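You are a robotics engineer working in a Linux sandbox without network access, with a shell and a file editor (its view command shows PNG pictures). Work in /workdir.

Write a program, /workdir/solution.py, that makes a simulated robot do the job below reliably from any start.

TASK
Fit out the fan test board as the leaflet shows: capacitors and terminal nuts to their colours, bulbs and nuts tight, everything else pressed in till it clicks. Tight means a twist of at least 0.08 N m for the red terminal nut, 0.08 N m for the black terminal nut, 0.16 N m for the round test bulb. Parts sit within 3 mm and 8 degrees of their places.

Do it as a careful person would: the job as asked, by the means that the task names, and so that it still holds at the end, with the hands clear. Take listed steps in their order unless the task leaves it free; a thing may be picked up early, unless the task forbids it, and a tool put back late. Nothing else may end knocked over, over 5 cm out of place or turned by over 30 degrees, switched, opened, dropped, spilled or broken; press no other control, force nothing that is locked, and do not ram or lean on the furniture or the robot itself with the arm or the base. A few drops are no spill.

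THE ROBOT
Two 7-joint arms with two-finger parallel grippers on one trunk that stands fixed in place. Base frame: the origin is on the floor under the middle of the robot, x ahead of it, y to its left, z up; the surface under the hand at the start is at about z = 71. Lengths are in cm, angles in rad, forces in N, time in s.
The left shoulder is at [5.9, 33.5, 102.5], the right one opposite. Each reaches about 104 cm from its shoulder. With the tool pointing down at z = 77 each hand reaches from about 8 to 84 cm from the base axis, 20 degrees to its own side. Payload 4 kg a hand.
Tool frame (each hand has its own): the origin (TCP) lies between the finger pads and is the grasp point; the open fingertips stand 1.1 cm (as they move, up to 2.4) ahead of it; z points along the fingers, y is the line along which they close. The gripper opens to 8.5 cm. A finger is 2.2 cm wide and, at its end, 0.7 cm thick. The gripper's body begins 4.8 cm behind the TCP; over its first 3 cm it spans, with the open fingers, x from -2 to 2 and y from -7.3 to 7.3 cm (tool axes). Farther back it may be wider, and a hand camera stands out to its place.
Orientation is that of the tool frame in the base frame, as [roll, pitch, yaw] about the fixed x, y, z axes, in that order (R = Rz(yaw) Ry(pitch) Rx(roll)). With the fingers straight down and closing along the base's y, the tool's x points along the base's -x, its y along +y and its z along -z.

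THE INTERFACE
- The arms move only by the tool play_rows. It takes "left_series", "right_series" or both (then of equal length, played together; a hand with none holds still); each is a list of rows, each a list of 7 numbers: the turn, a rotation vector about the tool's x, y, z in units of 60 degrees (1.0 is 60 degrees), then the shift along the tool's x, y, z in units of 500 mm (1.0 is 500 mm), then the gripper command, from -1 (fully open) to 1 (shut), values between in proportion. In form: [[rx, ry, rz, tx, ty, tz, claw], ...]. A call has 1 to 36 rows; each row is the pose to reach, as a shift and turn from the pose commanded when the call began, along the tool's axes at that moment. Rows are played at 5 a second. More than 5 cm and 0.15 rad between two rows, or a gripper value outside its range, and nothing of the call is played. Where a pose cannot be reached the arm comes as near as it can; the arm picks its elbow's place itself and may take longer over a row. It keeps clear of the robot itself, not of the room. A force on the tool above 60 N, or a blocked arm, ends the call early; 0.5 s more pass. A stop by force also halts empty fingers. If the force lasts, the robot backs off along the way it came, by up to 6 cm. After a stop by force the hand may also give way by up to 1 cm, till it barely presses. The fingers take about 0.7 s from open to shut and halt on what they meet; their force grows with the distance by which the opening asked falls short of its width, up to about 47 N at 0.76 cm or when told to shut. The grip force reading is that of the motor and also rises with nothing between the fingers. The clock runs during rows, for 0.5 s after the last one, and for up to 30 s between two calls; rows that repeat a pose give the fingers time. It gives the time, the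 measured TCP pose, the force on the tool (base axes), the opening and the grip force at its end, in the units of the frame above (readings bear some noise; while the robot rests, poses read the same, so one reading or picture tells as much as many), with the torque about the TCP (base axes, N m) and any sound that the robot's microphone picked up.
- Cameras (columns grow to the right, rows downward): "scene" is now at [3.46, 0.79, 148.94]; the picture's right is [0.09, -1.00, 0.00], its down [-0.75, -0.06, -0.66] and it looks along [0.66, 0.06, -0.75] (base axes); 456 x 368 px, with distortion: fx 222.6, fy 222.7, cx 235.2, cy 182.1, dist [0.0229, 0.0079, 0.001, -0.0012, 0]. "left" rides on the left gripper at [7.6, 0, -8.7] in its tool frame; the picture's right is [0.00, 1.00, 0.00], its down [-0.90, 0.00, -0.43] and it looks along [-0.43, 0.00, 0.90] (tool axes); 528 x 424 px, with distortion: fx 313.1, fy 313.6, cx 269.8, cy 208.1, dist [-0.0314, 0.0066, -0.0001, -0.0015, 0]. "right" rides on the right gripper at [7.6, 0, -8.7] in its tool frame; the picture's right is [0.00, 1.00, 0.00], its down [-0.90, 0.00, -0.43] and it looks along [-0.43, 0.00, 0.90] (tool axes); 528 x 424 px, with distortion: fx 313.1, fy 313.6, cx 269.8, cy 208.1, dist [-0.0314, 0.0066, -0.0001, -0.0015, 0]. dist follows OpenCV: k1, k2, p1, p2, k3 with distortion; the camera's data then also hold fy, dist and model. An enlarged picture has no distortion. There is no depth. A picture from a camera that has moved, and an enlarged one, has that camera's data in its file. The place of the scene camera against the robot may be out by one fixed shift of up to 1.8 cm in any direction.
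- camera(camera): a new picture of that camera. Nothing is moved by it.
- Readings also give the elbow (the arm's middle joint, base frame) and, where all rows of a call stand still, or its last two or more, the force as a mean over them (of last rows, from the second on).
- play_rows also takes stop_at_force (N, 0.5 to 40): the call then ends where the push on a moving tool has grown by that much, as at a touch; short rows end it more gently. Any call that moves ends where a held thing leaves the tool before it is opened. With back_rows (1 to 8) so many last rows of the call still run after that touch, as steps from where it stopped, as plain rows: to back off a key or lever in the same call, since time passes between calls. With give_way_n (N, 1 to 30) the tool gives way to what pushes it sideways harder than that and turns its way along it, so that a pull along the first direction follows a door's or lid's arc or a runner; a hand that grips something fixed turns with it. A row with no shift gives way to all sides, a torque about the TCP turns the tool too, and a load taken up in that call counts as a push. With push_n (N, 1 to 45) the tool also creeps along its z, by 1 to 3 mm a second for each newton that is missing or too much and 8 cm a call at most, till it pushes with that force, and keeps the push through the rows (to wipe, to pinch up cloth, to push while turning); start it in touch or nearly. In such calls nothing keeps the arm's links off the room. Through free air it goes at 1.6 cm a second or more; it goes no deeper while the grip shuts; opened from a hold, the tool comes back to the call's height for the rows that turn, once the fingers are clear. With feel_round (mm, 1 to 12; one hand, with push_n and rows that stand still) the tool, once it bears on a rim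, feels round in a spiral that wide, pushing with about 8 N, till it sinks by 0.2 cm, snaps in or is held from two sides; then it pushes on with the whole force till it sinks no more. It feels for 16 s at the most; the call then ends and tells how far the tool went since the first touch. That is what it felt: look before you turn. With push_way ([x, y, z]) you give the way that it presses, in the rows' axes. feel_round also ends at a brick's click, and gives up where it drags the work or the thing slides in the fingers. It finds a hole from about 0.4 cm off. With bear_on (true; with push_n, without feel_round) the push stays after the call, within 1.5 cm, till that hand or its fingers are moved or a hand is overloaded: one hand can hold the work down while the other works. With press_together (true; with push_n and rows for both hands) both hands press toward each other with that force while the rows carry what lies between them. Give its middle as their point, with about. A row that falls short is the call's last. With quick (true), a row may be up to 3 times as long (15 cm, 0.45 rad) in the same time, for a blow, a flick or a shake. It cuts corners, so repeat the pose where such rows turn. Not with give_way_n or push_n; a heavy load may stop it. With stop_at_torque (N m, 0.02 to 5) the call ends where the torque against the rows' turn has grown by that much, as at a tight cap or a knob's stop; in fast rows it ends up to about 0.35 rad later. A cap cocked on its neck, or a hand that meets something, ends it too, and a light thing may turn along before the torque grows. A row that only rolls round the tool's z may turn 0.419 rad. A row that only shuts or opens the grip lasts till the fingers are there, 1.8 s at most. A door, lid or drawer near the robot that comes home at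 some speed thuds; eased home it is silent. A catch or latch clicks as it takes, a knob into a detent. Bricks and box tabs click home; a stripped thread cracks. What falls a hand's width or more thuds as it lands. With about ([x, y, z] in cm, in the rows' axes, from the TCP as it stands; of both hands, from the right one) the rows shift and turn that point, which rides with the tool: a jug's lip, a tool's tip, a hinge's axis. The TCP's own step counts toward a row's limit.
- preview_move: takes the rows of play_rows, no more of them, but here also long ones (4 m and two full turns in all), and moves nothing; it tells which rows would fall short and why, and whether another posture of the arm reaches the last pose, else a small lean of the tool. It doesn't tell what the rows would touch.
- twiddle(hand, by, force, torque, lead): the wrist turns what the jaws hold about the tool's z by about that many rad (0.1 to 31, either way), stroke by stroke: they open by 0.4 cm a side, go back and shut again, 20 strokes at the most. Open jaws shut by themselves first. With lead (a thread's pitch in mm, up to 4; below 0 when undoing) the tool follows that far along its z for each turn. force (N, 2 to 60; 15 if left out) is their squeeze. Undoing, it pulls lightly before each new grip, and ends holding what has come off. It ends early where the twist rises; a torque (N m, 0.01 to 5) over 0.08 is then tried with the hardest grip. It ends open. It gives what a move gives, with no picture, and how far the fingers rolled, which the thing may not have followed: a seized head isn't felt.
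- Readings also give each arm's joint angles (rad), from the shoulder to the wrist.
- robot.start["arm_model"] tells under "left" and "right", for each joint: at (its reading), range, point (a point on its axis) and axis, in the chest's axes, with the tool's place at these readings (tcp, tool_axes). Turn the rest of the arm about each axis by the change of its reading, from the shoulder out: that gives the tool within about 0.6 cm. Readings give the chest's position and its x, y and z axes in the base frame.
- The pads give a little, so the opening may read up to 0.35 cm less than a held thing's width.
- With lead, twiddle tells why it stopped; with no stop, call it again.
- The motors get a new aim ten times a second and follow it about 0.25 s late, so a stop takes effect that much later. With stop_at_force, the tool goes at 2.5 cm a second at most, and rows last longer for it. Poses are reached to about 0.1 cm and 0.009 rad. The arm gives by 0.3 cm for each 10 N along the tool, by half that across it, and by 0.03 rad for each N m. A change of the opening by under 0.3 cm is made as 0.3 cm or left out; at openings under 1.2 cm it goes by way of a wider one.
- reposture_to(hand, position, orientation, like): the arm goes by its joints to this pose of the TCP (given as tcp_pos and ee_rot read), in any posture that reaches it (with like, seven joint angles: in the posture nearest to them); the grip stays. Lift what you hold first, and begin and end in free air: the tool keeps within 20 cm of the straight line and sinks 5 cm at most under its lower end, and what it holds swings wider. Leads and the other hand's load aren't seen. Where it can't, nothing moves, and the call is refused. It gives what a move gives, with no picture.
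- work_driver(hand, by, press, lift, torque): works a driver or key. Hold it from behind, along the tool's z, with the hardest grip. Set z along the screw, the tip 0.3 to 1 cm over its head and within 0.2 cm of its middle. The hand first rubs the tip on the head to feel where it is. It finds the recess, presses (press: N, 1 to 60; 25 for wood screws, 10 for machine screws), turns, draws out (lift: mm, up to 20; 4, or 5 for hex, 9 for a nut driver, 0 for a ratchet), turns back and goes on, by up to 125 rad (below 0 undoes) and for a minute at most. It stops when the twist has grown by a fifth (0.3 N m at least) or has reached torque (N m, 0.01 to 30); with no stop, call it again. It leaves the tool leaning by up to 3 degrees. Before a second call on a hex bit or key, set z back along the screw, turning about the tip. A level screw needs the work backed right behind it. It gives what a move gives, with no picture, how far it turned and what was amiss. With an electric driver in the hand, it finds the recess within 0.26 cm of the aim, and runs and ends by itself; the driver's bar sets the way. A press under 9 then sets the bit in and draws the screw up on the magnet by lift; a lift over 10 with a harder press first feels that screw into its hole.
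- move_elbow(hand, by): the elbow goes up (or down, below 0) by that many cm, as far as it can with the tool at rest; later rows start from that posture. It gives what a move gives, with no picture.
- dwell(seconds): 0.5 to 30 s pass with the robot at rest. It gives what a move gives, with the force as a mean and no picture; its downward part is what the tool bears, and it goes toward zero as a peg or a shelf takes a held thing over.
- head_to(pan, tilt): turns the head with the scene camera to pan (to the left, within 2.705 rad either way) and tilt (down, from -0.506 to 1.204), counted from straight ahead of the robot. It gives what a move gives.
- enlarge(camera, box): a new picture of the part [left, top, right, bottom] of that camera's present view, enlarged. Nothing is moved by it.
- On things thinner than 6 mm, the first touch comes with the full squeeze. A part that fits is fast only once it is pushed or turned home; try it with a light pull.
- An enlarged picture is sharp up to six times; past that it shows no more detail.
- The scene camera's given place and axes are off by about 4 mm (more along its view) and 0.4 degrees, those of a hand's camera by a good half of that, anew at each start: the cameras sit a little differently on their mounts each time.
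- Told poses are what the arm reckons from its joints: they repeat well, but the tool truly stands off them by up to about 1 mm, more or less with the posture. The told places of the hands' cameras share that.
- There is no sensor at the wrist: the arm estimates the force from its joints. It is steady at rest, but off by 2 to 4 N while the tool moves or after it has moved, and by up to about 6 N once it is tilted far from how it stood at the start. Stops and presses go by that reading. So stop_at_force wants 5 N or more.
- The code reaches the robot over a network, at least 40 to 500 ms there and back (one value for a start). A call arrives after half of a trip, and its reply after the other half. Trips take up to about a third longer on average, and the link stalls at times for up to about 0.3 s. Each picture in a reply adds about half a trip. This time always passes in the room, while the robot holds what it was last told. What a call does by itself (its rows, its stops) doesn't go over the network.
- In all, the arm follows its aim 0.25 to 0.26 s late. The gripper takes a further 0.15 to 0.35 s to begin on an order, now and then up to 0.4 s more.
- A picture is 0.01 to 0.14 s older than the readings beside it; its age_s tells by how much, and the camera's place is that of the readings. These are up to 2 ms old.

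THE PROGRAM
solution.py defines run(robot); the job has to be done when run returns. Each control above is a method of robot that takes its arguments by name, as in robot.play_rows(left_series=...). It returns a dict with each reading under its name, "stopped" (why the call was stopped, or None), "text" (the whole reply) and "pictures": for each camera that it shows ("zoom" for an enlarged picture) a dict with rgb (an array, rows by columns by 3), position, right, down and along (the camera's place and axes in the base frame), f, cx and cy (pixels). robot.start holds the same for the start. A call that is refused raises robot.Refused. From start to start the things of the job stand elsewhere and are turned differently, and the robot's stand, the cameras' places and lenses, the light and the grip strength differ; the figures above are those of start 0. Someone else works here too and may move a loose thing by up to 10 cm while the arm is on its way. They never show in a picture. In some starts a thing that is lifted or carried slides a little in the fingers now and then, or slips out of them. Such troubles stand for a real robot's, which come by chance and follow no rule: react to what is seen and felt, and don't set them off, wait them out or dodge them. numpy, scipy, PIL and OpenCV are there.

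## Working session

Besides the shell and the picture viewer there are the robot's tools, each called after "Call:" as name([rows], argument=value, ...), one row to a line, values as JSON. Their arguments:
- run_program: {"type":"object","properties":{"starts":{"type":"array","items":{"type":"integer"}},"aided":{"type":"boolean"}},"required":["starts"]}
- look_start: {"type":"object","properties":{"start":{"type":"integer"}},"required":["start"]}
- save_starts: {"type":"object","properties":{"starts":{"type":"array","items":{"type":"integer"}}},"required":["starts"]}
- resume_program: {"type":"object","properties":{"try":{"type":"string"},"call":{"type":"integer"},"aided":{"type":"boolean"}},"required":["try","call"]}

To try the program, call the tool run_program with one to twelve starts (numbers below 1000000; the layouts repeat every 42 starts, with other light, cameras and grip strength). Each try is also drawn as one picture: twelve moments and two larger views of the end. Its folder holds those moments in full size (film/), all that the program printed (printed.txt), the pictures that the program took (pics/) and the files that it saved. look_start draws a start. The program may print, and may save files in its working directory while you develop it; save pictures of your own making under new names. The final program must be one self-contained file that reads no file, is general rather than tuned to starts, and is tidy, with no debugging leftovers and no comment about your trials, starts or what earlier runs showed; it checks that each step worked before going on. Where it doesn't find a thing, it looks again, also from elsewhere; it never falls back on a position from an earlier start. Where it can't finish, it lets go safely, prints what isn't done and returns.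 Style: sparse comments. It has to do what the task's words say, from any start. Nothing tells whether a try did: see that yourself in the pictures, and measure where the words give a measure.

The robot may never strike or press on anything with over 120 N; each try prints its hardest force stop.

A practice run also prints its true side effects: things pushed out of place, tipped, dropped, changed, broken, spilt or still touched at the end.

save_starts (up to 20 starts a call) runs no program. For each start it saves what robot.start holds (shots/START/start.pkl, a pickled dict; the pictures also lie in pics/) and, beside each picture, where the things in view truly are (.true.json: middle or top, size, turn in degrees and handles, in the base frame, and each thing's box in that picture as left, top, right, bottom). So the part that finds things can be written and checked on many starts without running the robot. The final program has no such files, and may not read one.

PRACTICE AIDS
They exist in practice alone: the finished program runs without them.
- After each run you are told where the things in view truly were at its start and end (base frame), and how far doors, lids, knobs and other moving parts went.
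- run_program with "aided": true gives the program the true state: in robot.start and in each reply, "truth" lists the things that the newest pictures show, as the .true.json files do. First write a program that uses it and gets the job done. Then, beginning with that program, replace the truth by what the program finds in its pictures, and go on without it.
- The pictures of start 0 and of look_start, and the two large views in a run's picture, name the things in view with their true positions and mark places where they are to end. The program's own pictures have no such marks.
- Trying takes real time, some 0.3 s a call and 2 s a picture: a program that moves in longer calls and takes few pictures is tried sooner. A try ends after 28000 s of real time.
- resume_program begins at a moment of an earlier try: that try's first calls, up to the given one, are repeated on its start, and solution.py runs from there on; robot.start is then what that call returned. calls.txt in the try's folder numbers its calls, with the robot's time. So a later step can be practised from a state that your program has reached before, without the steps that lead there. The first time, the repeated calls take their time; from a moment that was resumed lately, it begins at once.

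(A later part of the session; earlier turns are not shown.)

```bash
cd /workdir; cat dev/d_arm.py dev/e_bench.py
```

```text
# ---------------------------------------------------------------- arms

class Setback(Exception):
    """A step did not work; the part is to be tried afresh."""


class Missing(Setback):
    """A part is nowhere to be seen."""


def zyz(R):
    return (np.arctan2(R[..., 1, 2], R[..., 0, 2]), np.arccos(R[..., 2, 2].clip(-1, 1)),
            np.arctan2(R[..., 2, 1], -R[..., 2, 0]))


class Linkage:
    """Closed-form kinematics of one arm, taken as ball, hinge and ball."""

    SWIVELS = np.radians([0, 12, 24, 36, 48, 60, 72])

    def __init__(self, model, chest):
        points, axes = np.array(model["point"]), np.array(model["axis"])
        self.shoulder = np.array([*points[0, :2], points[1, 2]]) + chest
        self.side = np.sign(self.shoulder[1])
        self.upper, self.fore = np.linalg.norm(points[3] - points[1]), np.linalg.norm(points[5] - points[3])
        self.hand = np.linalg.norm(model["tcp"] - points[5])
        self.limits = np.array(model["range"])[:, 1]
        R, self.signs = np.eye(3), []
        for k, (axis, q) in enumerate(zip(axes, model["at"])):
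            self.signs.append(np.sign((R.T @ axis)[1 if k % 2 else 2]))
            R = turn(unit(axis) * q) @ R
        self.signs = np.array(self.signs)
        self.mount = R.T @ np.array(model["tool_axes"]).T

    def forward(self, q):
        """The tool's pose, the elbow and the wrist."""
        R, frames = np.eye(3), []
        for k in range(7):
            R = R @ about(EY if k % 2 else EZ, q[..., k] * self.signs[k])
            frames.append(R)
        elbow = self.shoulder + frames[2][..., 2] * self.upper
        wrist = elbow + frames[4][..., 2] * self.fore
        return pose(R @ self.mount, wrist + R[..., 2] * self.hand), elbow, wrist

    def is_usual(self, q):
        """Whether the joints stand as solve would have them: the wrist not folded over, the shoulder not wound up."""
        return q[5] * self.signs[5] > -0.7 and q[1] * self.signs[1] > -0.3 and np.all(np.abs(q[[0, 2]]) < 2.9)

    def is_steady(self, T):
        """For each tool pose, whether the wrist keeps clear of where it would flip round."""
        q, strain = self.solve(T)
        return (strain < 0.85) & (q[:, 5] * self.signs[5] > 0.5)

    def solve(self, T):
        """For each tool pose, the easiest joint angles and their strain; 1 or more is out of reach."""
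        T = np.asarray(T).reshape(-1, 1, 4, 4)
        line = T[..., :3, 3] - T[..., :3, 2] * self.hand - self.shoulder
        length = np.linalg.norm(line, axis=-1, keepdims=True)
        span, line = length.clip(20, self.upper + self.fore - 0.01), line / length
        up = unit(EZ - line * line[..., 2:])
        out = np.cos(self.SWIVELS)[:, None] * up + np.sin(self.SWIVELS)[:, None] * self.side * np.cross(up, line)
        cos = (self.upper ** 2 + span ** 2 - self.fore ** 2) / (2 * self.upper * span)
        u = line * cos + out * np.sqrt(1 - cos ** 2)
        f, n = unit(line * span - u * self.upper), np.cross(out, line)
        U, F = (np.stack([np.cross(n, a), n, a], -1) for a in (u, f))
        q = np.stack([*zyz(U), np.arccos((u * f).sum(-1).clip(-1, 1)),
                      *zyz(np.swapaxes(F, -1, -2) @ T[..., :3, :3] @ self.mount.T)], -1) * self.signs
        room = self.limits - np.abs(q)
        strain = np.max([(length[..., 0] - self.upper - self.fore + 5.5) / 4 + 0 * room[..., 0],
                         (0.45 - room[..., 5]) / 0.35, (0.6 - np.abs(q[..., 5])) / 0.35, (0.4 - room[..., 3]) / 0.3,
                         (0.65 - room[..., 6]) / 0.45, (0.65 - room[..., 4]) / 0.4, (0.5 - room[..., 1]) / 0.4,
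                         (0.35 - np.abs(q[..., 1])) / 0.25], 0).clip(0)
        best = (strain + 0.5 * (self.SWIVELS - 0.1) ** 2).argmin(1)
        rows = np.arange(len(q))
        return q[rows, best], strain[rows, best]


FINGERS_DOWN = np.diag([1.0, -1, -1])
ROW_SHIFT, ROW_TURN = 4.0, 0.13


def line_to(start, goal, step=ROW_SHIFT):
    length, turned = gap(start, goal)
    n = int(max(length / step, turned / ROW_TURN)) + 1
    return [between(start, goal, k / n) for k in range(1, n + 1)]


class Arm:
    """An arm with its gripper and its camera. Part and grasp tell what it holds, and how; sight is the picture
    that the grasp was measured in, and doubt what has happened since."""

    def __init__(self, robot, side, readings):
        self.robot, self.side, self.readings = robot, side, readings
        self.link = Linkage(robot.start["arm_model"][side], np.array(robot.start["chest position"]))
        self.lens = robot.start["pictures"][side]
        self.mount, self.balance = inv(self.T) @ told_pose(self.lens), np.ones(3)
        self.rest = pose(FINGERS_DOWN, (36, 48 * self.link.side, 102))
        self.opening = 8.5
        self.part = self.grasp = self.planned = self.sight = self.doubt = None

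    def reading(self, name):
        return np.array(self.readings[f"{self.side}_{name}"])

    @property
    def T(self):
        return pose(Rotation.from_euler("xyz", self.reading("ee_rot")).as_matrix(), self.reading("tcp_pos"))

    @property
    def width(self):
        return float(self.reading("gripper_width"))

    @property
    def roll_left(self):
        """How much farther the wrist can safely roll clockwise."""
        return self.link.limits[6] - 0.3 - self.reading("joint angles")[6] * self.link.signs[6]

    @property
    def load(self):
        """The pose of the held part."""
        return self.T @ inv(self.grasp.G)

    @property
    def pinches(self):
        return self.width > max(0.5, self.opening + 0.15, self.grasp.width - 1.3)

    @property
    def blind(self):
        return hand_shape(round(self.width, 1)), self.T

    def call(self, control, **arguments):
        try:
            reply = getattr(self.robot, control)(**arguments)
        except self.robot.Refused as refusal:
            note('REFUSED', control, refusal)  #D
            raise Setback(f"{control} was refused: {refusal}") from None
        self.readings.update(reply)
        called(self, control, arguments, reply)  #D
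        self.readings["clicked"] |= any(sound in str(reply.get("heard")) for sound in ("snap", "click"))
        if self.part and (not self.pinches or "left the tool" in str(reply["stopped"])):
            raise Setback(f"the {self.part.kind.name} slipped")
        return reply

    def play(self, poses, **options):
        """Takes the tool through the poses; gives why it did not get to the end, or None."""
        for k in range(0, len(poses), 36):
            steps = inv(self.T) @ np.array(poses[k:k + 36])
            rows = np.c_[rotvec(steps[:, :3, :3]) / (60 * DEG), steps[:, :3, 3] / 50,
                         np.full(len(steps), 1 - min(self.opening, 8.5) / 4.25)]
            reply = self.call("play_rows", **{self.side + "_series": rows.tolist()}, **options)
            if reply["stopped"] or any("out of reach" in key for key in reply):
                return reply["stopped"] or "out of reach"
        return None

    def move(self, goal, step=ROW_SHIFT, **options):
        return self.play(line_to(self.T, goal, step), **options)

    def creep(self, goal, step=0.5, force=8):
        """Goes straight to the goal or till it touches something; tells whether it got there."""
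        return not self.move(goal, step, stop_at_force=force) or gap(self.T, goal)[0] < 0.25

    def grip(self, opening):
        self.opening = opening
        self.play([self.T])

    def push(self, force, poses, **options):
        """Goes through the poses while pressing straight down."""
        return self.play(poses, push_n=force, push_way=(-self.T[2, :3]).tolist(), **options)

    def press(self, force):
        """Presses on the spot, giving way sideways so that nothing gets cocked."""
        self.push(force, [self.T] * 8, give_way_n=3)

    def is_held_down(self):
        """Pulls lightly; tells whether what is in the fingers stayed where it is."""
        low = self.T
        self.move(moved(low, 0.5 * EZ), 0.15)
        note('  PULL rose', self.T[2, 3] - low[2, 3], self.reading('contact_force'))  #D
        if self.T[2, 3] - low[2, 3] > 0.22:
            return False
        self.move(moved(self.T, -0.4 * EZ), 0.2)
        return True

    def cloud(self):
        clouds = [hand_cloud(round(2 * w) / 2, 0.0) for w in (self.width, self.width if self.part else self.opening)]
        if self.part:
            clouds.append(apply(inv(self.grasp.G), self.part.shape.points))
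        return np.float32(np.vstack(clouds))

    def path(self, goal, relief):
        """Poses along which the joints turn evenly, raised so as to pass over everything."""
        start, share = self.T, np.linspace(0, 1, 61)
        joints = self.reading("joint angles")
        swept = self.link.forward(joints + share[:, None] * (self.link.solve(goal)[0][0] - joints))[0]
        first, last = inv(swept[0]) @ start, inv(swept[-1]) @ goal
        P = np.array([T @ between(first, last, t) for T, t in zip(swept, share)])
        run = np.cumsum([0] + [np.dot(gap(A, B), (1, 12)) for A, B in zip(P, P[1:])])
        least = P[:, 2, 3] + relief.lift(P, self.cloud())
        P[:, 2, 3] = np.maximum(P[:, 2, 3], ((least - 1e3 * (least < P[:, 2, 3] + 1e-3))
                                             - 0.7 * (np.abs(run - run[:, None]) - 1).clip(0)).max(1))
        rows = np.cumsum([0] + [max(np.divide(gap(A, B), (ROW_SHIFT, ROW_TURN))) + 1e-6 for A, B in zip(P, P[1:])])
        marks = np.interp(np.linspace(0, rows[-1], int(rows[-1]) + 2), rows, np.arange(len(P)) * (1 - 1e-9))
        poses = [between(P[int(m)], P[int(m) + 1], m % 1) for m in marks]
        if gap(start, P[0])[0] > 0.3:
            poses = line_to(start, P[0], 3) + poses
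        return poses + line_to(P[-1], goal, 2)

    def travel(self, goal, relief):
        """Goes to the goal through free air; tells whether it got there."""
        for attempt in range(3):
            if attempt == 2 or not self.link.is_usual(self.reading("joint angles")):
                self.unwind(goal, relief)
            why = self.play(self.path(goal, relief))
            if why and why != "out of reach":
                raise Setback(f"the {self.side} arm was stopped on its way: {why}")
            if np.all(np.less(gap(self.T, goal), (0.6, 0.04))):
                return True
        return False

    def unwind(self, goal, relief):
        """Changes, well above the bench, to the posture that suits the goal."""
        def aloft(T):
            return moved(T, EZ * relief.lift(T, self.cloud(), 9))

        self.move(aloft(self.T))
        self.move(aloft(moved(self.T, (self.rest - self.T)[:3, 3] * 0.5)))
        goal = aloft(goal)
        with contextlib.suppress(self.robot.Refused):
            self.readings.update(self.robot.reposture_to(
                hand=self.side, position=goal[:3, 3].tolist(), like=self.link.solve(goal)[0][0].tolist(),
                orientation=Rotation.from_matrix(goal[:3, :3]).as_euler("xyz").tolist()))
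        note('UNWIND', self.side, gap(self.T, goal), self.reading('joint angles'), self.link.solve(goal))  #D

    def rise(self, relief):
        """Goes straight up till the hand and its load are above whatever is near."""
        lift = relief.lift(self.T, self.cloud(), 0.5)
        if lift > 0.2:
            self.move(moved(self.T, EZ * lift), 1.5)

    def park(self, relief):
        if gap(self.T, self.rest)[0] > 3:
            self.travel(self.rest, relief)

    def viewpoint(self, eye, target, relief, roll=0):
        """A tool pose with the camera at or near eye and the target well clear of the fingers in its picture."""
        eyes = eye + np.outer(np.arange(0, 25, 4), unit((self.link.shoulder - eye) * (1, 1, 0)))
        R = np.array([swing(EZ, target - e) for e in eyes])[:, None] @ yaws(10) @ swing([0, -0.25, 1], EZ)
        tools = (pose(R, eyes[:, None]) @ inv(self.mount)).reshape(-1, 4, 4)
        strain = self.link.solve(tools)[1]
        turned = np.arccos((tools[:, :3, 0] @ about(EZ, roll * DEG)[:, 0]).clip(-1, 1))
        cost = 2 * strain + 10 * (strain > 0.85) + turned + 0.5 * np.repeat(np.arange(len(eyes)), 36)
        handy = np.argsort(cost)[:40]
        lift = relief.lift(tools[handy], self.cloud())
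        k = (cost[handy] + 0.5 * lift).argmin()
        return moved(tools[handy[k]], EZ * lift[k])

    def view(self, centre=None, radius=0.0, blinds=()):
        """A picture from the hand: all of it, or an enlarged one of what lies within radius of centre."""
        if centre is None:
            picture = self.call("camera", camera=self.side)["pictures"][self.side]
        else:
            x, y, depth = apply(inv(self.T @ self.mount), centre)
            scale, size = self.lens["f"] / max(depth, 1), np.array(self.lens["rgb"].shape[1::-1])
            half = size * np.clip(radius * scale / size[1], 1 / 12, 1 / 2)
            middle = np.clip((x * scale + self.lens["cx"], y * scale + self.lens["cy"]), half, size - half)
            box = [int(v) for v in (*(middle - half), *(middle + half))]
            picture = self.call("enlarge", camera=self.side, box=box)["pictures"]["zoom"]
        return View(picture, self.T @ self.mount, self.balance, [self.blind, *blinds])


# ---------------------------------------------------------------- what stands where

class Part:
    """One of the twenty parts. T is its pose while it lies loose, bay its pose on the board once it is fitted,
    and faith how much speaks for which of its ends is which."""

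    def __init__(self, kind):
        self.kind, self.shape = kind, kind.shape
        self.T = self.bay = self.last_seen = None
        self.held, self.astray, self.setbacks, self.bad_holds = False, False, 0, []
        self.faith = 0.0

    @property
    def centre(self):
        return apply(self.T, self.shape.middle)

    def lose(self):
        self.last_seen, self.T, self.bay = self.centre, None, None
        self.held, self.astray, self.setbacks = False, True, self.setbacks + 1


def leaflet_shape():
    """The room that the leaflet and its stand take up behind the board."""
    s = Shape()
    s._hull(np.array([(x, y, z) for y in (-25.1, 17.5) for x, z in ((20, -4.5), (20, -3.9), (34.7, 22.8), (42, -4.5))]))
    return s.finish()


LEAFLET = leaflet_shape()


def overlap(kind, T, things):
    """The share of the part's core that lies inside other things."""
    P = apply(T, kind.core)
    inside = np.zeros(len(P), bool)
    for shape, U in things:
        if np.linalg.norm(apply(U, shape.middle) - P[0]) < shape.reach + 2 * kind.shape.reach:
            inside |= shape.distance(apply(inv(U), P)) < -0.1
    return inside.mean()


class Bench:
    """The board, the two mats and the parts, as last seen."""

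    def __init__(self, jobs):
        self.jobs, self.parts = jobs, [Part(job.kind) for job in jobs]
        self.board = self.origin = None
        self.mats = {}

    @property
    def table(self):
        return self.board[2, 3] - BOARD_HEIGHT

    def loose(self):
        return [p for p in self.parts if p.T is not None and p.bay is None and not p.held]

    def things(self, *skip):
        return [(BOARD, self.board), (LEAFLET, self.origin), *[(MATS[side], T) for side, T in self.mats.items()],
                *[(p.shape, self.board @ p.bay) for p in self.parts if p.bay is not None and p not in skip],
                *[(p.shape, p.T) for p in self.loose() if p not in skip]]

    def grounds(self, centre, radius, on_board):
        """Free points of the table, the mats and perhaps the plate around a spot, grouped by how a part leans there."""
        P = grid([*centre[:2], self.table], radius, 0.25)
        x, y, _ = apply(inv(self.origin), P).T
        P = P[(x > -23) & (y > -50) & ((x < 20) | (np.abs(y + 3.8) > 21))]
        over = (np.abs(apply(inv(self.board), P)[:, :2]) < (11.3, 16.3)).all(1)
        P[over, 2] = self.board[2, 3]
        P = P if on_board else P[~over]
        for shape, T in self.things():
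            if shape.reach < 5:
                near = np.nonzero(np.linalg.norm(P - apply(T, shape.middle), axis=1) < shape.reach)[0]
                P = np.delete(P, near[shape.distance(apply(inv(T), P[near] + 1.1 * EZ)) < 0], 0)
        slopes = []
        for T in self.mats.values():
            beyond = apply(inv(T), P)[:, [0, 1, 0, 1]] * (1, 1, -1, -1) - np.tile(MAT_SIZE, 2) / 2
            for k, out in enumerate((EX, EY, -EX, -EY)):
                edge = (beyond.argmax(1) == k) & (np.abs(beyond[:, k] - 0.5) < 1.2) & (P[:, 2] < T[2, 3])
                slopes.append((about(T[:3, :3] @ np.cross(EZ, out), 18 * DEG),
                               P[edge] + np.outer(MAT_HEIGHT - 0.33 * beyond[edge, k], EZ)))
            P[:, 2] = np.maximum(P[:, 2], T[2, 3] * (beyond.max(1) < 0.2))
        return [(UPRIGHT, P), *slopes]

    def places(self, kind, grounds, fallen):
        places = [(rest, *ground) for rest in (kind.rests if fallen else kind.usual) for ground in grounds]
        mat = self.mats.get("right" if kind.name == "lens" else "left")
        if kind.in_holder and mat is not None:
            height, play = kind.in_holder + kind.shape.low[2], 1.25 * (kind.name == "link")
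            spots = [grid(apply(mat, np.array([*at, height])), play, 0.25) for at in HOLDERS[kind.name]]
            places.append((UPRIGHT, UPRIGHT, np.vstack(spots)))
        for job in self.jobs:
            if fallen and job.kind is kind and not job.part:
                heights = np.arange(0, job.depth + 0.3, 0.25) + kind.shape.low[2]
                places.append((UPRIGHT, UPRIGHT, apply(self.board @ job.seat, np.outer(heights, EZ))))
        return places

    def is_seated(self, kind, T):
        return any(job.takes(kind, T, self.board) for job in self.jobs if not job.part)

    def settle(self, kind, T, views, others, rough=True):
        """Fits a guess to the pictures that show it; gives its score and its pose."""
        top = apply(T, kind.shape.middle)[None] + 0.5 * EZ
        views = [v for v in views if v.clear(top, [(BOARD, self.board)] * int(top[0, 2] < self.board[2, 3]))[0]]
        if len(views) < 2:
            return None, T
        if rough:
            T = fit(kind.shape, T, views, (0.45, 0.35, 0.25), belief((1, 1, 0.1), (0.025, 0.025, 0.3)), others, 3)
        T = fit(kind.shape, T, views, (0.3, 0.2, 0.15, 0.1), belief((1, 1, 0.4), (0.15, 0.15, 0.3)), others, 2)
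        return judge(kind.shape, T, views, others, kind.colour), T

    def sort_out(self, views, centre, radius, wanted, fallen):
        """Checks the parts that the pictures should show, then seeks the missing ones of the wanted kinds."""
        for part in self.loose():
            score, T = self.settle(part.kind, part.T, views, self.things(part), False)
            if score is not None:
                part.last_seen, part.T = part.centre, T if score > SURE else None
        missing = [p for p in self.parts if p.T is None and p.bay is None and not p.held and p.kind.name in wanted]
        if not missing:
            return
        cues, known, found = [Cues(v, 1.0) for v in views], self.things(), []
        grounds = self.grounds(centre, radius, fallen)
        for kind in dict.fromkeys(p.kind for p in missing):
            count = sum(p.kind is kind for p in missing)
            tries = guesses(kind, self.places(kind, grounds, fallen), cues, 8 + 5 * count + 6 * fallen)
            found += [(*self.settle(kind, T, views, known), kind) for T in tries]
        found = [(score * (0.8 if T[2, 2] < -0.9 else 0.55 if self.is_seated(kind, T) else 1), T, kind)
                 for score, T, kind in found if score]
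        while missing and found:
            found.sort(key=first_of)
            score, T, kind = found.pop()
            if score < DOUBTFUL:
                break
            part = next((p for p in missing if p.kind is kind), None)
            others = self.things()[int(self.is_seated(kind, T)):]
            if part and overlap(kind, T, others) < (0.25 if kind.name == "bulb" else 0.1):
                part.T, part.faith = T, 0.5 if fallen else 1.5
                missing.remove(part)
                part.score = score  #D
        self.left_over = found  #D
        for part in self.loose():
            part.T = self.settle(part.kind, part.T, views, self.things(part), False)[1]
            for view in views if part.kind.family == "capacitor" else ():
                part.T = right_way_round(part, part.T, view, self.things(part))


SURE, DOUBTFUL = 0.3, 0.22
CLOSE_UP = (0.2, 0.14, 0.1, 0.07, 0.05)


def close_fit(shape, T, view, others, info, wide=()):
    return fit(shape, T, [view], wide + CLOSE_UP, info, others, play=0.005)


def end_over_end(T, length):
    return T @ pose(about(EY, np.pi), length * EZ)


def end_vote(kind, T, view, others):
    """How much the colour of a capacitor's visible end speaks for this pose; below zero it speaks against it."""
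    ends = (0, -1), (kind.shape.high[2], 1)
    facing, z, out = max((unit(view.eye - apply(T, z * EZ)) @ T[:3, 2] * out, z, out) for z, out in ends)
    disc, rim = (apply(T, r * yaws(18)[:, 0] + z * EZ) for r in (0.5, 1.1))
    disc = disc[view.clear(disc, in_line(kind.shape, T, view, others))]
    if facing < 0.22 or len(disc) < 8:
        return 0.0
    colour = np.median(view.colours(disc), 0) + 10
    if kind.name.startswith("white"):  # the metal end can glare, so a bright end proves little
        return out * np.clip(5 - 8 * colour.mean() / np.percentile(view.colours(rim).mean(1) + 10, 70), -1, 3)
    hue = np.array(PALETTE[COLOURS[kind.colour]][:2])
    return out * np.clip(4 - 8 * np.log(colour[:2] / colour[1:]) @ hue / (hue @ hue), -3, 3)


def right_way_round(part, T, view, others):
    """The pose, turned end over end once the pictures taken so far speak against it."""
    shape = part.shape
    if part.kind.family == "capacitor":
        other, vote = end_over_end(T, shape.high[2]), end_vote(part.kind, T, view, others)
    elif part.kind.family == "rocker":
        tries = [close_fit(shape, end_over_end(T, z), view, others, belief(0.2, 0.02)) for z in (2.6, shape.high[2])]
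        other = max(tries, key=lambda U: support(shape, U, view, others))
        vote = np.clip((support(shape, T, view, others) - support(shape, other, view, others)) / 2, -3, 3)
    else:
        return T
    faith = min(part.faith + vote, 4)
    part.faith = abs(faith)
    if faith < 0 or vote < 0: note('  FAITH', part.kind.name, faith, vote)  #D
    return T if faith >= 0 else other


# Per reason for doubt: the margin by which a slid pose has to fit better (0: none is sought), what a turn in the
# fingers costs for each rad, and how many degrees it may come to.
DOUBTS = {None: (0, 20, 0), "new": (6, 20, 8), "touched": (0, 6, 0), "failed": (2.5, 4, 35),
          "slid": (0.5, 20, 35), "knocked": (0.5, 5, 35), "swung": (0.5, 3, 105)}


def fit_held(kind, expected, tool, width, view, others, doubt):
    """The pose of a held part: one of the expected, of which the first is the likeliest, unless it has slid."""
    shape, axes, by_globe = kind.shape, tool[:3, :3], kind.name == "bulb" and width > 3.6
    margin, stiffness, widest = DOUBTS[doubt]
    tight = belief((0.1, 0.06, 0.15), (0.015, 0.025, 0.015), axes)
    loose = belief((0.4, 0.06, 0.4), (0.015, 0.01 if by_globe else 0.25, 0.015), axes)
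    pivot = tool @ shift(z=fingertip(width) - 0.6)

    def rank(T):
        turned = min(kind.differ(T, U)[1] for U in expected)
        too_far = max(0, turned - (widest + 4) * DEG) if margin else 0
        return support(shape, T, view, others) - stiffness * turned - 60 * too_far

    stayed = [close_fit(shape, T, view, others, tight) for T in expected]
    best = stayed[np.argmax([rank(T) - 1.5 * k for k, T in enumerate(stayed)])]
    RATIO[:] = [rank(T) for T in stayed]  #D
    if margin:
        swings = [0] if by_globe else np.linspace(-widest, widest, 1 + 2 * int(np.ceil(widest / 17.5)))
        shifts = [(0, 0, 0), *(0.6 * about(EY, np.arange(0, 360, 45 if by_globe else 90) * DEG)[:, 0])]
        tries = [pivot @ pose(about(EY, a * DEG), d) @ inv(pivot) @ expected[0] for a in swings for d in shifts]
        tries = sorted((fit(shape, T, [view], (0.45, 0.3, 0.2), loose, others, 2, 0.005) for T in tries), key=rank)
        slid = max((close_fit(shape, T, view, others, loose) for T in tries[-7:] + expected), key=rank)
        RATIO.append(rank(slid))  #D
        best = slid if rank(slid) > rank(best) + np.clip(rank(best) + 1.5, 0.5, margin) else best
    return point_bulb(shape, best, axes[:, 1], view, others) if by_globe else best


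def point_bulb(shape, T, closing, view, others):
    """Swings a bulb about its globe to where the picture shows its base, unless that is hidden."""
    globe, across = apply(T, shape.globe[1]), np.cross(closing, T[:3, 2])
    if angle(view.eye - globe, T[:3, 2]) < 46 * DEG or not view.clear(apply(T, EZ[None]), others)[0]:
        return T
    swings = [(a, 0) for a in np.arange(-39, 40, 1.5)]
    swings += itertools.product(range(-39, 40, 3), (-12, -8, -4, 4, 8, 12))
    tries = [pose(turn((a * closing + b * across) * DEG), globe) @ moved(T, -globe) for a, b in swings]
    scores = np.array([support(shape, U, view, others, 0.25, 0.08) for U in tries])
    return tries[(scores - np.abs(swings) @ (0.08, 0.12)).argmax()]


RATIO = []  #D
```

```bash
cd /workdir; cat dev/f_plan.py
```

```text
# ---------------------------------------------------------------- grasps and routes

@functools.lru_cache(None)
def hand_cloud(width, slack):
    """Points on the hand when its fingers stand slack off a part of this width; the coarsest come first."""
    corners, rest = [], []
    boxes = hand_boxes(width + 2 * slack)
    for k, (size, centre, R) in enumerate(boxes + hand_boxes(width)[0:12:6]):
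        finger, pad = k < 12 or k >= len(boxes), k % 6 < 2 and k < 12 or k >= len(boxes)
        half = size / 2 + (0 if pad else 0.15 if finger else 0.5)
        counts = np.ceil(2 * half / (0.45 if pad else 1.1 if finger else 2.6)).astype(int) + 1
        steps = np.array(list(itertools.product(*[np.linspace(-1, 1, n) for n in counts])))
        outer = (np.abs(steps) == 1).sum(1)
        P = centre + steps * half @ R.T
        shown = (P[:, 2] > -21) & (P[:, 2] > -0.5 if k >= len(boxes) else True)
        corners.append(P[shown & (outer == 3)])
        rest.append(P[shown & (outer < 3) & (outer >= (2 if finger else 1))])
    return np.float32(np.vstack(corners + rest))


def hand_distance(width, P):
    """How far the points, given in the tool frame, keep from the hand."""
    P = np.float32(P)
    P[..., 1] = np.abs(P[..., 1])
    return np.min([(np.abs((P - np.float32(c)) @ np.float32(R)) - np.float32(size / 2)).max(-1).min(-1)
                   for size, c, R in hand_boxes(width)[6:]], 0)


class Relief:
    """A height map of the bench, also grown sideways by some margins."""

    CELL, SIZE = 0.1, np.array([800, 1300])
    MARGINS = ((0.1, 0.12, np.inf), (0.3, 0.2, 1.2), (0.55, 0.25, 0.35))

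    def __init__(self, bench, *skip):
        self.corner = bench.origin[:2, 3] - (32, 62)
        self.top = np.full(self.SIZE, bench.table, np.float32)
        for shape, T in bench.things(*skip):
            for planes, corners in zip(shape.hulls, shape.corners):
                V, n = (apply(T, corners)[:, :2] - self.corner) / self.CELL, planes[:, :3] @ T[:3, :3].T
                low, high = (np.int32(v).clip(0, self.SIZE - 1) for v in (V.min(0), V.max(0) + 2))
                x, y = (self.corner[k] + self.CELL * np.arange(low[k], high[k]) - T[k, 3] for k in (0, 1))
                roof, floor = np.full((2, len(x), len(y)), 999.0) * [[[1]], [[-1]]]
                for (a, b, c), d in zip(n, planes[:, 3]):
                    z = T[2, 3] - (a * x[:, None] + b * y + d) / (c if abs(c) > 1e-4 else 1e-4)
                    np.minimum(roof, z, roof) if c > -1e-4 else np.maximum(floor, z, floor)
                cells = self.top[low[0]:high[0], low[1]:high[1]]
                np.maximum(cells, np.where(roof >= floor, roof, 0), cells, casting="unsafe")
        self.layers = [cv2.dilate(self.top, self.brush(r)) for r, _, _ in self.MARGINS]
        self.wide = cv2.dilate(self.top, np.ones((31, 31), np.uint8))

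    def brush(self, radius):
        return cv2.getStructuringElement(cv2.MORPH_ELLIPSE, (2 * round(radius / self.CELL) + 1,) * 2)

    def relax(self, by):
        """Lets the fingers brush against things, for a part that cannot be had otherwise."""
        self.layers[0] = cv2.erode(self.top, self.brush(by)) - 0.5 * by

    def cells(self, P):
        i, j = (np.int32((P[..., k] - np.float32(self.corner[k])) / self.CELL + 0.5).clip(0, self.SIZE[k] - 1)
                for k in (0, 1))
        return i * int(self.SIZE[1]) + j

    def crowding(self, T, cloud):
        """The cost of how near the cloud comes to things at each pose; infinite if it touches."""
        cost = np.zeros(len(T))
        for k in range(0, len(T), 400):
            P = apply(np.float32(T[k:k + 400]), cloud)
            cells = self.cells(P)
            for layer, (_, above, price) in reversed(list(zip(self.layers, self.MARGINS))):
                cost[k:k + 400][(P[..., 2] < layer.take(cells) + above).any(1)] = price
        return cost

    def lift(self, T, cloud, room=1.5):
        """How far each pose has to rise to pass over everything with room to spare."""
        P = apply(np.float32(T), cloud)
        return (self.wide.take(self.cells(P)) + room - P[..., 2]).max(-1).clip(0)


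class Grasps:
    """Tool poses in a part's frame, with the width between the pads and how poor each hold is."""

    def __init__(self, G, width, flaw):
        self.G, self.width, self.flaw = (np.array(a, float) for a in (G, width, flaw))

    def __getitem__(self, k):
        return Grasps(self.G[k], self.width[k], self.flaw[k])

    def __len__(self):
        return len(self.G)


# Per pair of faces: closing axis, width, height of their middle, half extents, least share under the pads, flaw.
JAWS = {"rocker": [(EX, 4.0, 1.3, (0, 1.05, 1.25), 0, 0), (EY, 2.2, 1.3, (1.95, 0, 1.25), 0, 0),
                   (EZ, 3.1, 1.55, (1.0, 0.8, 0), 0.6, 2.5)],
        "regulator": [(EX, 4.0, 1.3, (0, 2.15, 1.25), 0, 0), (EY, 4.4, 1.3, (1.95, 0, 1.25), 0, 0)],
        "knob": [(EY, 2.54, 0.85, (0, 0, 0.75), 0.5, 0), (EZ, 1.8, 0.9, (0.8, 0.8, 0), 0.5, 1)],
        "lens": [(EY, 1.7, 1.5, (0, 0, 0.5), 0.6, 0), (EY, 1.2, 0.5, (0, 0, 0.4), 0.6, 0.3),
                 (EZ, 2.6, 1.3, (0.3, 0.3, 0), 0.8, 2.5)],
        "capacitor": [(EY, 2.4, 2.2, (0, 0, 2.2), 0.2, 0), (EZ, 4.6, 2.3, (0.8, 0.8, 0), 0.6, 1)],
        "fuse": [(EX, 4.6, 0.7, (0, 0.7, 0.4), 0.6, 0), (EY, 2.0, 0.7, (2.0, 0, 0.4), 0.3, 0),
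                 (EY, 1.2, 1.75, (1.4, 0, 0.35), 0.45, 0.6), (EZ, 3.5, 0.65, (1.1, 0.3, 0), 0.8, 3.5)],
        "link": [(EX, 3.2, 1.1, (0, 0.45, 0.85), 0.45, 0), (EY, 1.4, 1.1, (1.35, 0, 0.85), 0.25, 0),
                 (EZ, 3.5, 0.45, (1.0, 0.3, 0), 0.9, 3.5)],
        "nut": [(EY, 2.44, 0.8, (0, 0, 0.8), 0.45, 0), (EZ, 1.6, 0.8, (0.8, 0.8, 0), 0.5, 1)],
        "bulb": [(EY, 4.5, 5.35, (0.7, 0, 0.7), 1, 0), (EY, 2.6, 1.4, (0, 0, 0.9), 0.6, 0),
                 *[(about(EX, a * DEG) @ EY, 4.5, 5.35, (0.4, 0, 0.4), 1, 2) for a in (-35, -18, 18, 35)]]}


@functools.lru_cache(None)
def grasps_of(family):
    shape, found = next(k.shape for k in KINDS.values() if k.family == family), []
    for axis, width, height, half, least, flaw in JAWS[family]:
        patch = np.unique(np.array(list(itertools.product(np.linspace(-1, 1, 13), repeat=3))) * half, axis=0)
        tip, own = fingertip(width), []
        fingers = np.array(list(itertools.product(np.linspace(-1.2, 1.2, 9), (width / 2, -width / 2),
                                                  tip + 0.1 - np.arange(0, 4, 0.3))))
        fingers = np.vstack([fingers, hand_cloud(width, 0.0)[:120]])
        for a in np.arange(0, 360, 15) * DEG:
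            R = frame(about(axis, a) @ (-EZ if axis is EX else np.cross(axis, EX)), axis)
            u, _, v = (patch @ R).T
            for depth, aside in itertools.product((0.35, 0.6, 0.85, 1.1, 1.4, 1.8, 2.3), np.arange(-3, 4) * 0.45):
                within = np.abs(u - aside) < 1.06
                front = v[within].min(initial=9) + depth
                under = within & (v < front)
                if under.mean() >= max(least, 0.01) and front < v.max() + 0.9:
                    G = pose(R, height * EZ + R @ (aside, 0, front - tip))
                    if shape.distance(apply(G, fingers)).min() > -0.04:
                        off = 0.3 * abs(u[under].mean() - aside) + 0.1 * abs(aside) + 0.15 / (front - v[under].mean())
                        own.append((G, np.hypot(u[under].std(), v[under].std()), off + 1.2 * (depth < 0.5)))
        firmest = min(0.7, max(o[1] for o in own))
        found += [(G, width, flaw + off + 2 * max(0, 1 - firm / firmest) ** 2) for G, firm, off in own]
    return Grasps(*zip(*found))


def single(grasp):
    return Grasps([grasp.G], [grasp.width], [grasp.flaw])


class Step:
    """A move with a part: what to do, by which arm, with which grasp, where; and the cost of its whole route."""

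    def __init__(self, cost=np.inf, action=None, arm=None, grasp=None, T=None, slack=0.5):
        self.cost, self.arm, self.grasp, self.T, self.slack = cost, arm, grasp, T, slack
        self.action = action if np.isfinite(cost) else None

    def __lt__(self, other):
        return self.cost < other.cost


GAZE = np.array([-0.43, 0, 0.903])
HANDOVER, SET_DOWN = 2.2, 2.6


def straight_up(T):
    """The way out from between a tool's fingers that is nearest to upward."""
    y = T[..., :3, 1]
    return unit(EZ - y * y[..., 2:])


def hold_costs(arm, relief, poses, grasps, lean=50, care=1.0, slacks=(0.5, 0.3, 0.17)):
    """The cost of each grasp on the part at each pose, and the slack that the fingers may have there."""
    T = poses[:, None] @ grasps.G
    tilt, slant = np.arccos(-T[..., 2, 2].clip(-1, 1)) / DEG, np.arccos(-(T[..., 2, :3] @ GAZE).clip(-1, 1)) / DEG
    awkward = 0.6 * (tilt / 40) ** 2 + 0.5 * ((slant - 40).clip(0) / 25) ** 2
    cost = grasps.flaw + care * awkward + 4 * T[..., 2, 1] ** 2
    cost[(tilt > lean) | (np.abs(T[..., 2, 1]) > 0.55)] = np.inf
    slack, use = np.zeros(cost.shape), np.isfinite(cost)
    if use.any():
        strain = arm.link.solve(T[use])[1]
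        cost[use] += np.where(strain < 0.85, 1.3 * strain ** 2, np.inf)
    for width in np.unique(grasps.width):
        use = np.isfinite(cost) & (grasps.width == width)
        U, crowd, room = T[use], np.full(use.sum(), np.inf), np.zeros(use.sum())
        for k, s in enumerate(slacks):
            cloud, todo = hand_cloud(width, s), np.nonzero(crowd > 0.7 * k * k)[0]
            todo = todo[np.isfinite(relief.crowding(U[todo], cloud[:160]))]
            price = relief.crowding(U[todo], cloud) + 0.7 * k * k
            aslant = np.abs(U[todo, 2, 1]) > 0.1
            above = U[todo[aslant]]
            above[:, :3, 3] += 1.2 * straight_up(above)
            price[aslant] += relief.crowding(above, cloud)
            better = price < crowd[todo]
            crowd[todo[better]], room[todo[better]] = price[better], s
        cost[use] += crowd
        slack[use] = room
    return cost, slack


def relay(kind, givers, giving, takers, taking):
    """The cheapest way to pass the part between two hands: the cost, the giver's index and the taker's grasp."""
    twins = kind.twins[::6] if kind.round else kind.twins
    i, j = (np.argsort(c)[:n][np.isfinite(np.sort(c)[:n])] for c, n in ((giving, 90), (taking, 90)))
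    i, j, k = (a.ravel() for a in np.meshgrid(i, j, np.arange(len(twins))))
    offset = inv(givers.G[i]) @ twins[k] @ takers.G[j]
    apart = np.arccos(offset[:, 2, 2].clip(-1, 1)) / DEG
    bound = giving[i] + taking[j] + HANDOVER + ((apart - 115) / 70) ** 2
    order = np.array([n for n in np.argsort(bound) if apart[n] > 74], int)
    best = np.inf, None, None
    for batch in np.split(order, np.arange(250, len(order), 250)):
        if not len(batch) or bound[batch[0]] > best[0] - 0.1:
            break
        for a, b in set(zip(givers.width[i[batch]], takers.width[j[batch]])):
            n, cloud = batch[(givers.width[i[batch]] == a) & (takers.width[j[batch]] == b)], hand_cloud(b, 0.45)
            n = n[hand_distance(a, apply(offset[n], cloud[:160])) > 0.2][:40]
            if len(n):
                room = np.minimum(hand_distance(a, apply(offset[n], cloud)),
                                  hand_distance(a + 0.8, apply(offset[n], hand_cloud(b, 0.0))) + 0.1)
                cost = np.where(room > 0.2, bound[n] + 3 * (0.6 - room).clip(0), np.inf)
                m = n[cost.argmin()]
                if cost.min() < best[0]:
                    best = cost.min(), i[m], Grasps(twins[k[m]] @ takers.G[j[m]], b, takers.flaw[j[m]])
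    return best


class Planner:
    """Finds the cheapest route for a part: straight in, through the other hand, or by way of a free spot."""

    def __init__(self, arms, bench, part, job, *without):
        self.arms, self.bench, self.part, self.kind, self.job = arms, bench, part, part.kind, job
        self.relief, self.grasps, self.ends = Relief(bench, part, *without), grasps_of(part.kind.family), {}
        self.here = next((arm.T for arm in arms if arm.part is part), part.T)[:3, 3]
        for bad in part.bad_holds:
            alike = (self.grasps.width == bad.width) & (np.abs(self.grasps.G[:, 2, 2] - bad.G[2, 2]) < 0.25)
            self.grasps = Grasps(self.grasps.G, self.grasps.width, self.grasps.flaw + 0.7 * alike)

    def other(self, arm):
        return self.arms[self.arms[0] is arm]

    def seating(self, arm, grasps):
        """The cost of fitting the part with each grasp, and the best of the poses that come to the same."""
        poses, family = self.bench.board @ self.job.seat @ self.kind.twins, self.kind.family
        cost = hold_costs(arm, self.relief, poses, grasps, 9 if family == "nut" else 47, 2.0, (0.35,))[0]
        pinch = grasps.G[:, :3, 3] + grasps.G[:, :3, 2] * (fingertip(grasps.width) - 0.7)[:, None]
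        cost += grasps.flaw + 0.8 * np.linalg.norm(pinch[:, :2], axis=1)
        if family == "bulb":  # the camera has to see the base past the globe
            eye = unit(apply(grasps.G, arm.mount[None, :3, 3])[:, 0] - self.kind.shape.globe[1])
            cost += 0.1 * (54 - np.arccos(eye[:, 2]) / DEG).clip(0, 25)
        if family in ("nut", "bulb"):
            use = np.isfinite(cost)
            cost[use] += np.where(arm.link.is_steady((poses[:, None] @ grasps.G)[use]), 0, np.inf)
            ahead = np.mean([np.roll(cost, k, 0).clip(None, 12) for k in range(7)], 0)
            cost = np.where(np.isfinite(np.roll(cost, 3, 0)), (cost + ahead) / 2, np.inf)
        return cost.min(0), poses[cost.argmin(0)]

    def spots(self):
        """Points of the table and the mats, and what it costs that they are uneven, hemmed in or out of the way."""
        relief, top = self.relief, self.relief.top
        spots = apply(self.bench.origin, np.array([(x, y, 0) for x in np.arange(-18, 9) for y in np.arange(-44, 45)]))
        steps = cv2.morphologyEx(top, cv2.MORPH_GRADIENT, np.ones((3, 3), np.uint8))
        level, room = (cv2.distanceTransform(np.uint8(free), cv2.DIST_L2, 5).take(relief.cells(spots)) * relief.CELL
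                       for free in (steps < 0.2, top < self.bench.table + 1.2))
        spots[:, 2] = top.take(relief.cells(spots))
        return spots, (5 * (self.kind.shape.reach + 0.5 - level).clip(0) - room.clip(0, 6.5) + 20 * (room == 0)
                       + 0.2 * (np.abs(spots[:, 0] - 53) - 10).clip(0))

    def clearing(self, between_arms=False):
        """A level spot with room around it: near the part, or where both arms reach it."""
        spots, cost = self.spots
        far = 0.2 * np.abs(spots[:, 1]) if between_arms else 0.06 * np.linalg.norm(spots - self.here, axis=1)
        return spots[(cost + far).argmin()]

    def resting(self, rest, spot):
        """The part in this rest on the spot, in twelve turns."""
        R, shape = yaws(30) @ rest, self.kind.shape
        return pose(R, spot + EZ * ((shape.middle - shape.points) @ rest[2]).max() - R @ shape.middle)

    def seat_costs(self):
        return {arm: self.seating(arm, self.grasps)[0] for arm in self.arms}

    def stands(self):
        """Where the part may be stood upright, and the cost of going on from there."""
        plate = apply(self.bench.board, np.array([-6.8, -2.5, 0]))
        is_free = np.ptp(self.relief.top.take(self.relief.cells(grid(plate, self.kind.shape.reach + 0.7, 0.15)))) < 0.1
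        spots = plate if is_free else self.clearing(), self.clearing(True)
        poses = np.vstack([self.resting(UPRIGHT, spot) for spot in spots])
        onward = np.full(len(poses), np.inf)
        for arm in self.arms:
            good = np.argsort(self.seat_costs[arm])[:40]
            cost = hold_costs(arm, self.relief, poses, self.grasps[good], slacks=(0.5,))[0] + self.seat_costs[arm][good]
            onward = np.minimum(onward, cost.min(1))
        onward = onward.reshape(2, -1, 1 if self.kind.round else 6)
        return poses, SET_DOWN + (onward.min(1, keepdims=True) + np.zeros(onward.shape) + [[[0]], [[0.6]]]).ravel()

    def standing(self, arm, grasps):
        if self.kind.family not in ("rocker", "regulator", "knob", "capacitor", "nut"):
            return np.full(len(grasps), np.inf), np.zeros((len(grasps), 4, 4))
        poses, onward = self.stands
        cost = hold_costs(arm, self.relief, poses, grasps, 47, 1.5, (0.5,))[0] + onward[:, None]
        return cost.min(0), poses[cost.argmin(0)]

    def ending(self, arm):
        """For each grasp, the cost of going on without another handover."""
        if arm not in self.ends:
            cost = self.seat_costs[arm].copy()
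            if cost.min() > SET_DOWN + self.seat_costs[self.other(arm)].min() - 1:
                firm = np.nonzero(self.grasps.flaw < 0.8)[0]
                cost[firm] = np.minimum(cost[firm], self.standing(arm, self.grasps[firm])[0])
            self.ends[arm] = cost
        return self.ends[arm]

    def onward(self, arm, grasps, costs):
        """Of these grasps at these costs, the one with the cheapest route: its index and the step that follows."""
        other = self.other(arm)
        cost, poses = self.seating(arm, grasps)
        k = (cost + costs).argmin()
        best = Step(cost[k] + costs[k], "insert", arm, grasps[k], poses[k]), k
        if best[0].cost > costs.min() + SET_DOWN + 0.5:
            cost, poses = self.standing(arm, grasps)
            k = (cost + costs).argmin()
            best = min(best, (Step(cost[k] + costs[k], "set down", arm, grasps[k], poses[k]), k))
        if best[0].cost > costs.min() + HANDOVER + 0.5:
            cost, k, taken = relay(self.kind, grasps, costs, self.grasps, self.ending(other))
            best = min(best, (Step(cost, "hand over", other, taken), k))
        if best[0].cost > costs.min() + 2 * HANDOVER + self.ending(arm).min() + 1.5:
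            level = np.round(self.grasps.G[:, 2, 2], 2)
            middle = [np.where((level == z) & (self.grasps.width == w), self.grasps.flaw, np.inf).argmin()
                      for z in (1, 0.87, 0.5, 0) for w in np.unique(self.grasps.width)]
            for m in set(middle):
                between_hands = self.grasps[[m]]
                cost, k, taken = relay(self.kind, grasps, costs, between_hands, between_hands.flaw)
                if cost + HANDOVER < best[0].cost:
                    cost = relay(self.kind, between_hands, np.array([cost]), self.grasps, self.ending(arm))[0]
                    best = min(best, (Step(cost, "hand over", other, taken), k))
        return best

    def picks(self, arm, T):
        """The ways for an arm to take the part where it lies."""
        if self.kind.round and abs(T[2, 2]) < 0.995:
            T = pose(frame(T[:3, 2], np.cross(EZ, T[:3, 2])), T[:3, 3])
        poses = T @ self.kind.twins
        cost, slack = hold_costs(arm, self.relief, poses, self.grasps)
        twin = cost.argmin(0)
        cost, slack = cost.min(0), slack[twin, np.arange(len(twin))]
        use = np.argsort(cost)[:min(150, np.isfinite(cost).sum())]
        return self.grasps[use], cost[use], poses[twin[use]], slack[use]

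    def from_rest(self, T):
        best = Step()
        for arm in self.arms:
            grasps, costs, poses, slack = self.picks(arm, T)
            if len(costs) and costs.min() < best.cost:
                step, k = self.onward(arm, grasps, costs)
                if step < best:
                    best = Step(step.cost, "pick", arm, grasps[k], poses[k], slack[k])
        return best

    def from_hand(self, arm):
        """The next step with the held part; a grasp that is nearly as planned goes on as planned."""
        step = self.onward(arm, single(arm.grasp), np.zeros(1))[0]
        if np.all(np.less(gap(arm.grasp.G, arm.planned.G), (0.35, 0.12))):
            planned = self.onward(arm, single(arm.planned), np.full(1, 1.5))[0] if step.cost > HANDOVER else step
            step = min(step, planned)
        return step

    def aside(self, arm, grasp):
        """How to put the part down out of the way, in whichever rest is easiest."""
        poses, spot = [], self.clearing(self.part.setbacks % 2 == 1)
        for rest in self.kind.rests:
            spun = rest @ yaws(5 if self.kind.round else 180)
            poses.append(self.resting(spun[(spun[:, 2] @ grasp.G[:3, 2]).argmin()], spot))
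        if self.kind.name == "bulb":
            holders = [self.bench.mats["left"] @ shift(*at, self.kind.in_holder) for at in HOLDERS["bulb"]]
            poses += [T @ self.kind.twins for T in holders
                      if self.relief.top.take(self.relief.cells(T[:3, 3])) < T[2, 3] + 3]
        poses = np.vstack(poses)
        cost = hold_costs(arm, self.relief, poses, single(grasp), 60, slacks=(0.5,))[0][:, 0]
        return Step(cost.min(), "set down", arm, grasp, poses[cost.argmin()])

    def to_clearing(self):
        """How to take the part only to put it down elsewhere."""
        best = Step()
        for arm in self.arms:
            grasps, costs, poses, slack = self.picks(arm, self.part.T)
            for k in range(min(5, len(costs))):
                cost = costs[k] + self.aside(arm, grasps[k]).cost
                best = min(best, Step(cost, "shift", arm, grasps[k], poses[k], slack[k]))
        return best

    def nudge(self):
        """A push with shut fingers that slides the part free: the arm, where the tool starts, and its way."""
        T, shape, crowded = self.part.T, self.kind.shape, Relief(self.bench)
        skin, tip = apply(T, shape.skin[:, :3]), Grasps([shift(z=-fingertip(0))], [0], [0])
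        best = np.inf, None, None, None

        def caught(way):
            return (skin[:, 2] < self.relief.top.take(self.relief.cells(skin + way)) - 0.25).sum()

        for heading, arm in itertools.product(yaws(22.5), self.arms):
            leans = about(unit(np.cross(self.part.centre - arm.link.shoulder, EZ)), np.array([0, 20, 35]) * DEG)
            R = (leans[:, None] @ heading @ yaws(90) @ FINGERS_DOWN).reshape(-1, 3, 3)
            places = np.array(list(itertools.product(-np.arange(1, 5, 0.25), (0, -0.6, 0.6), (-0.45, 0.1))))
            starts = pose(R, (self.part.centre + places @ heading.T)[:, None]).reshape(-1, 4, 4)
            cost = hold_costs(arm, crowded, starts, tip, slacks=(0.0,))[0][:, 0]
            cost += np.repeat(np.abs(places) @ (1, 1, 0) + places[:, 2], len(R))
            start = starts[cost.argmin()] @ tip.G[0]
            for far in (1.0, 2.0, 3.2):
                ways = np.outer(np.arange(0.2, far + 0.3, 0.2), heading[:, 0])
                if (cost.min() > best[0] or not np.isfinite(cost.min()) or max(map(caught, ways)) > caught(0) + 1
                        or np.isinf(self.relief.crowding(pose(None, ways) @ start, hand_cloud(0, 0.0))).any()):
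                    break
                after = min(self.picks(a, moved(T, far * heading[:, 0]))[1].min(initial=8) for a in self.arms)
                best = min(best, (cost.min() + after + 0.3 * far, arm, start, ways[-1]), key=first_of)
        return best[1:]

    def meeting(self, giver, held, taker, taken):
        """Where to hold the part so that the other hand can take it."""
        zs = held.G[:3, 2], taken.G[:3, 2]
        own = frame(zs[0] - zs[1], zs[0] + zs[1] + 1e-3 * held.G[:3, 0])
        lines = [about(EZ, a * DEG) @ about(EX, b * DEG) @ EY * -giver.link.side
                 for a in (-30, 0, 30) for b in (-20, 0, 20)]
        R = (np.array([frame(line, -EZ) for line in lines])[:, None] @ yaws(20)).reshape(-1, 3, 3) @ own.T
        R = R[np.maximum(R[:, 2] @ zs[0], R[:, 2] @ zs[1]) < 0.15]
        spots = apply(self.bench.origin, np.array([(x, y, 4) for x in (-9, -2) for y in (-23, -11, 0, 11, 23)]))
        T = pose(R, spots[:, None] - R @ self.kind.shape.middle).reshape(-1, 4, 4)
        hands = (giver, held, (0, 7)), (taker, taken, (0, 13))

        def strain(T):
            worst = np.array([arm.link.solve(T @ g.G @ shift(z=-back))[1] for arm, g, backs in hands for back in backs])
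            return np.where(worst.max(0) < 0.85, (worst ** 2).sum(0), np.inf)

        T = T[np.argsort(strain(T))[:200]]
        T[:, 2, 3] += np.max([self.relief.lift(T @ g.G @ shift(z=-back), hand_cloud(float(g.width), 0.5))
                              for _, g, backs in hands for back in backs], 0)
        centre = apply(T, self.kind.shape.middle[None])[:, 0]
        below = self.relief.top.take(self.relief.cells(centre))
        cost = strain(T) + 0.06 * (centre[:, 2] - below) + 0.4 * (below > self.bench.table + 3)
        return T[cost.argmin()] if np.isfinite(cost.min()) else None


def centred(width, z, tilts):
    """Tool poses that pinch a part's axis at height z from above, leaning by each of the tilts."""
    R = about(EY, np.array(tilts) * DEG) @ FINGERS_DOWN
    return Grasps(pose(R, z * EZ - R[:, :, 2] * (fingertip(width) - 1.1)), np.full(len(R), width), np.zeros(len(R)))


TURNING = {"nut": centred(2.48, 1.4, [0]), "bulb": centred(4.5, 5.35, [0, 15, -15, 30, -30, 45, -45])}


def strokes(arm, relief, T, grasps):
    """The handiest stroke that screws in a part standing at T: its cost, its grasp, and its first and last turn."""
    poses = T @ pose(about(EZ, -np.arange(24) * 15 * DEG))
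    cost, best = hold_costs(arm, relief, poses, grasps, 47, 1.0, (0.35,))[0], (np.inf, None, 0, 0)
    for k in range(len(grasps)):
        wrist = arm.link.solve(poses @ grasps.G[k])[0][:, 6]
        cost[~arm.link.is_steady(poses @ grasps.G[k]), k] = np.inf
        for first in range(24):
            run = (first + np.arange(21)) % 24
            fine = np.isfinite(cost[run, k]) & (np.abs(np.diff(wrist[run], prepend=wrist[first])) < 1)
            for n in range(3, np.argmin([*fine, False]) + 1):
                price = cost[run[:n], k].max() + 14 / n
                if price < best[0]:
                    best = price, grasps[k], -first * 15 * DEG, -(first + n - 1) * 15 * DEG
    return best


class Job:
    """A place on the board and its kind of part.

    The heights are those of the part's foot: when it is home, when it meets the rim, how far below the rim it has
    surely entered, and how far above home it has surely been caught. A thread has a pitch, and a run in rad."""

    def __init__(self, name, x, y, home, rim, entry, catch, pitch=0.0, run=0.0):
        self.kind, self.seat, self.pitch, self.run = KINDS[name], shift(x, y, home), pitch, run
        self.depth, self.entry, self.catch = rim - home, entry, catch
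        self.part, self.done, self.proud, self.turned = None, False, 0.0, 0.0

    def takes(self, kind, T, board):
        """Whether a part at this pose stands in this place."""
        T = inv(board @ self.seat) @ T
        return kind is self.kind and np.hypot(*T[:2, 3]) < 0.6 and -0.6 < T[2, 3] < self.depth + 0.6 and T[2, 2] > 0.9

    def receive(self, part, board):
        self.proud, self.turned = float(np.clip((inv(board @ self.seat) @ part.T)[2, 3], 0, self.depth)), 0.0
        self.part, part.bay, part.held = part, self.seat, False

    def __str__(self):
        return f"{self.kind.name} at ({self.seat[0, 3]:.1f}, {self.seat[1, 3]:.1f}) on the board"


def jobs():
    """The steps of the leaflet, in order."""
    return [*[Job("rocker", 0, y, -1.1, 0, 0.3, -0.1) for y in BAYS],
            Job("regulator", 0, 11.2, -1.1, 0, 0.3, -0.1),
            Job("knob", 0, 11.2, 1.6, 2.7, 0.5, -0.3),
            Job("lens", 0, 5, -1.0, 0, 0.45, -0.3),
            *[Job(c + " capacitor", ROW, y, 0.1, 1.4, 0.5, 0.0) for c, y in zip(RING_COLOURS, BAYS)],
            *[Job("fuse", -ROW, y, 1.4, 2.5, 0.3, 0.1) for y in FUSE_BAYS],
            *[Job("link", -ROW, y, 0.25, 1.3, 0.5, -0.3) for y in BAYS[:2]],
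            *[Job(c + " nut", -ROW, y, 0.55, 1.8, 0.3, 0.35, 0.12, 35) for c, y in TERMINALS.items()],
            *[Job("bulb", ROW, y, 0.8, 2.95, 0.85, 0.35, 0.36, 17) for y in SOCKETS]]
```

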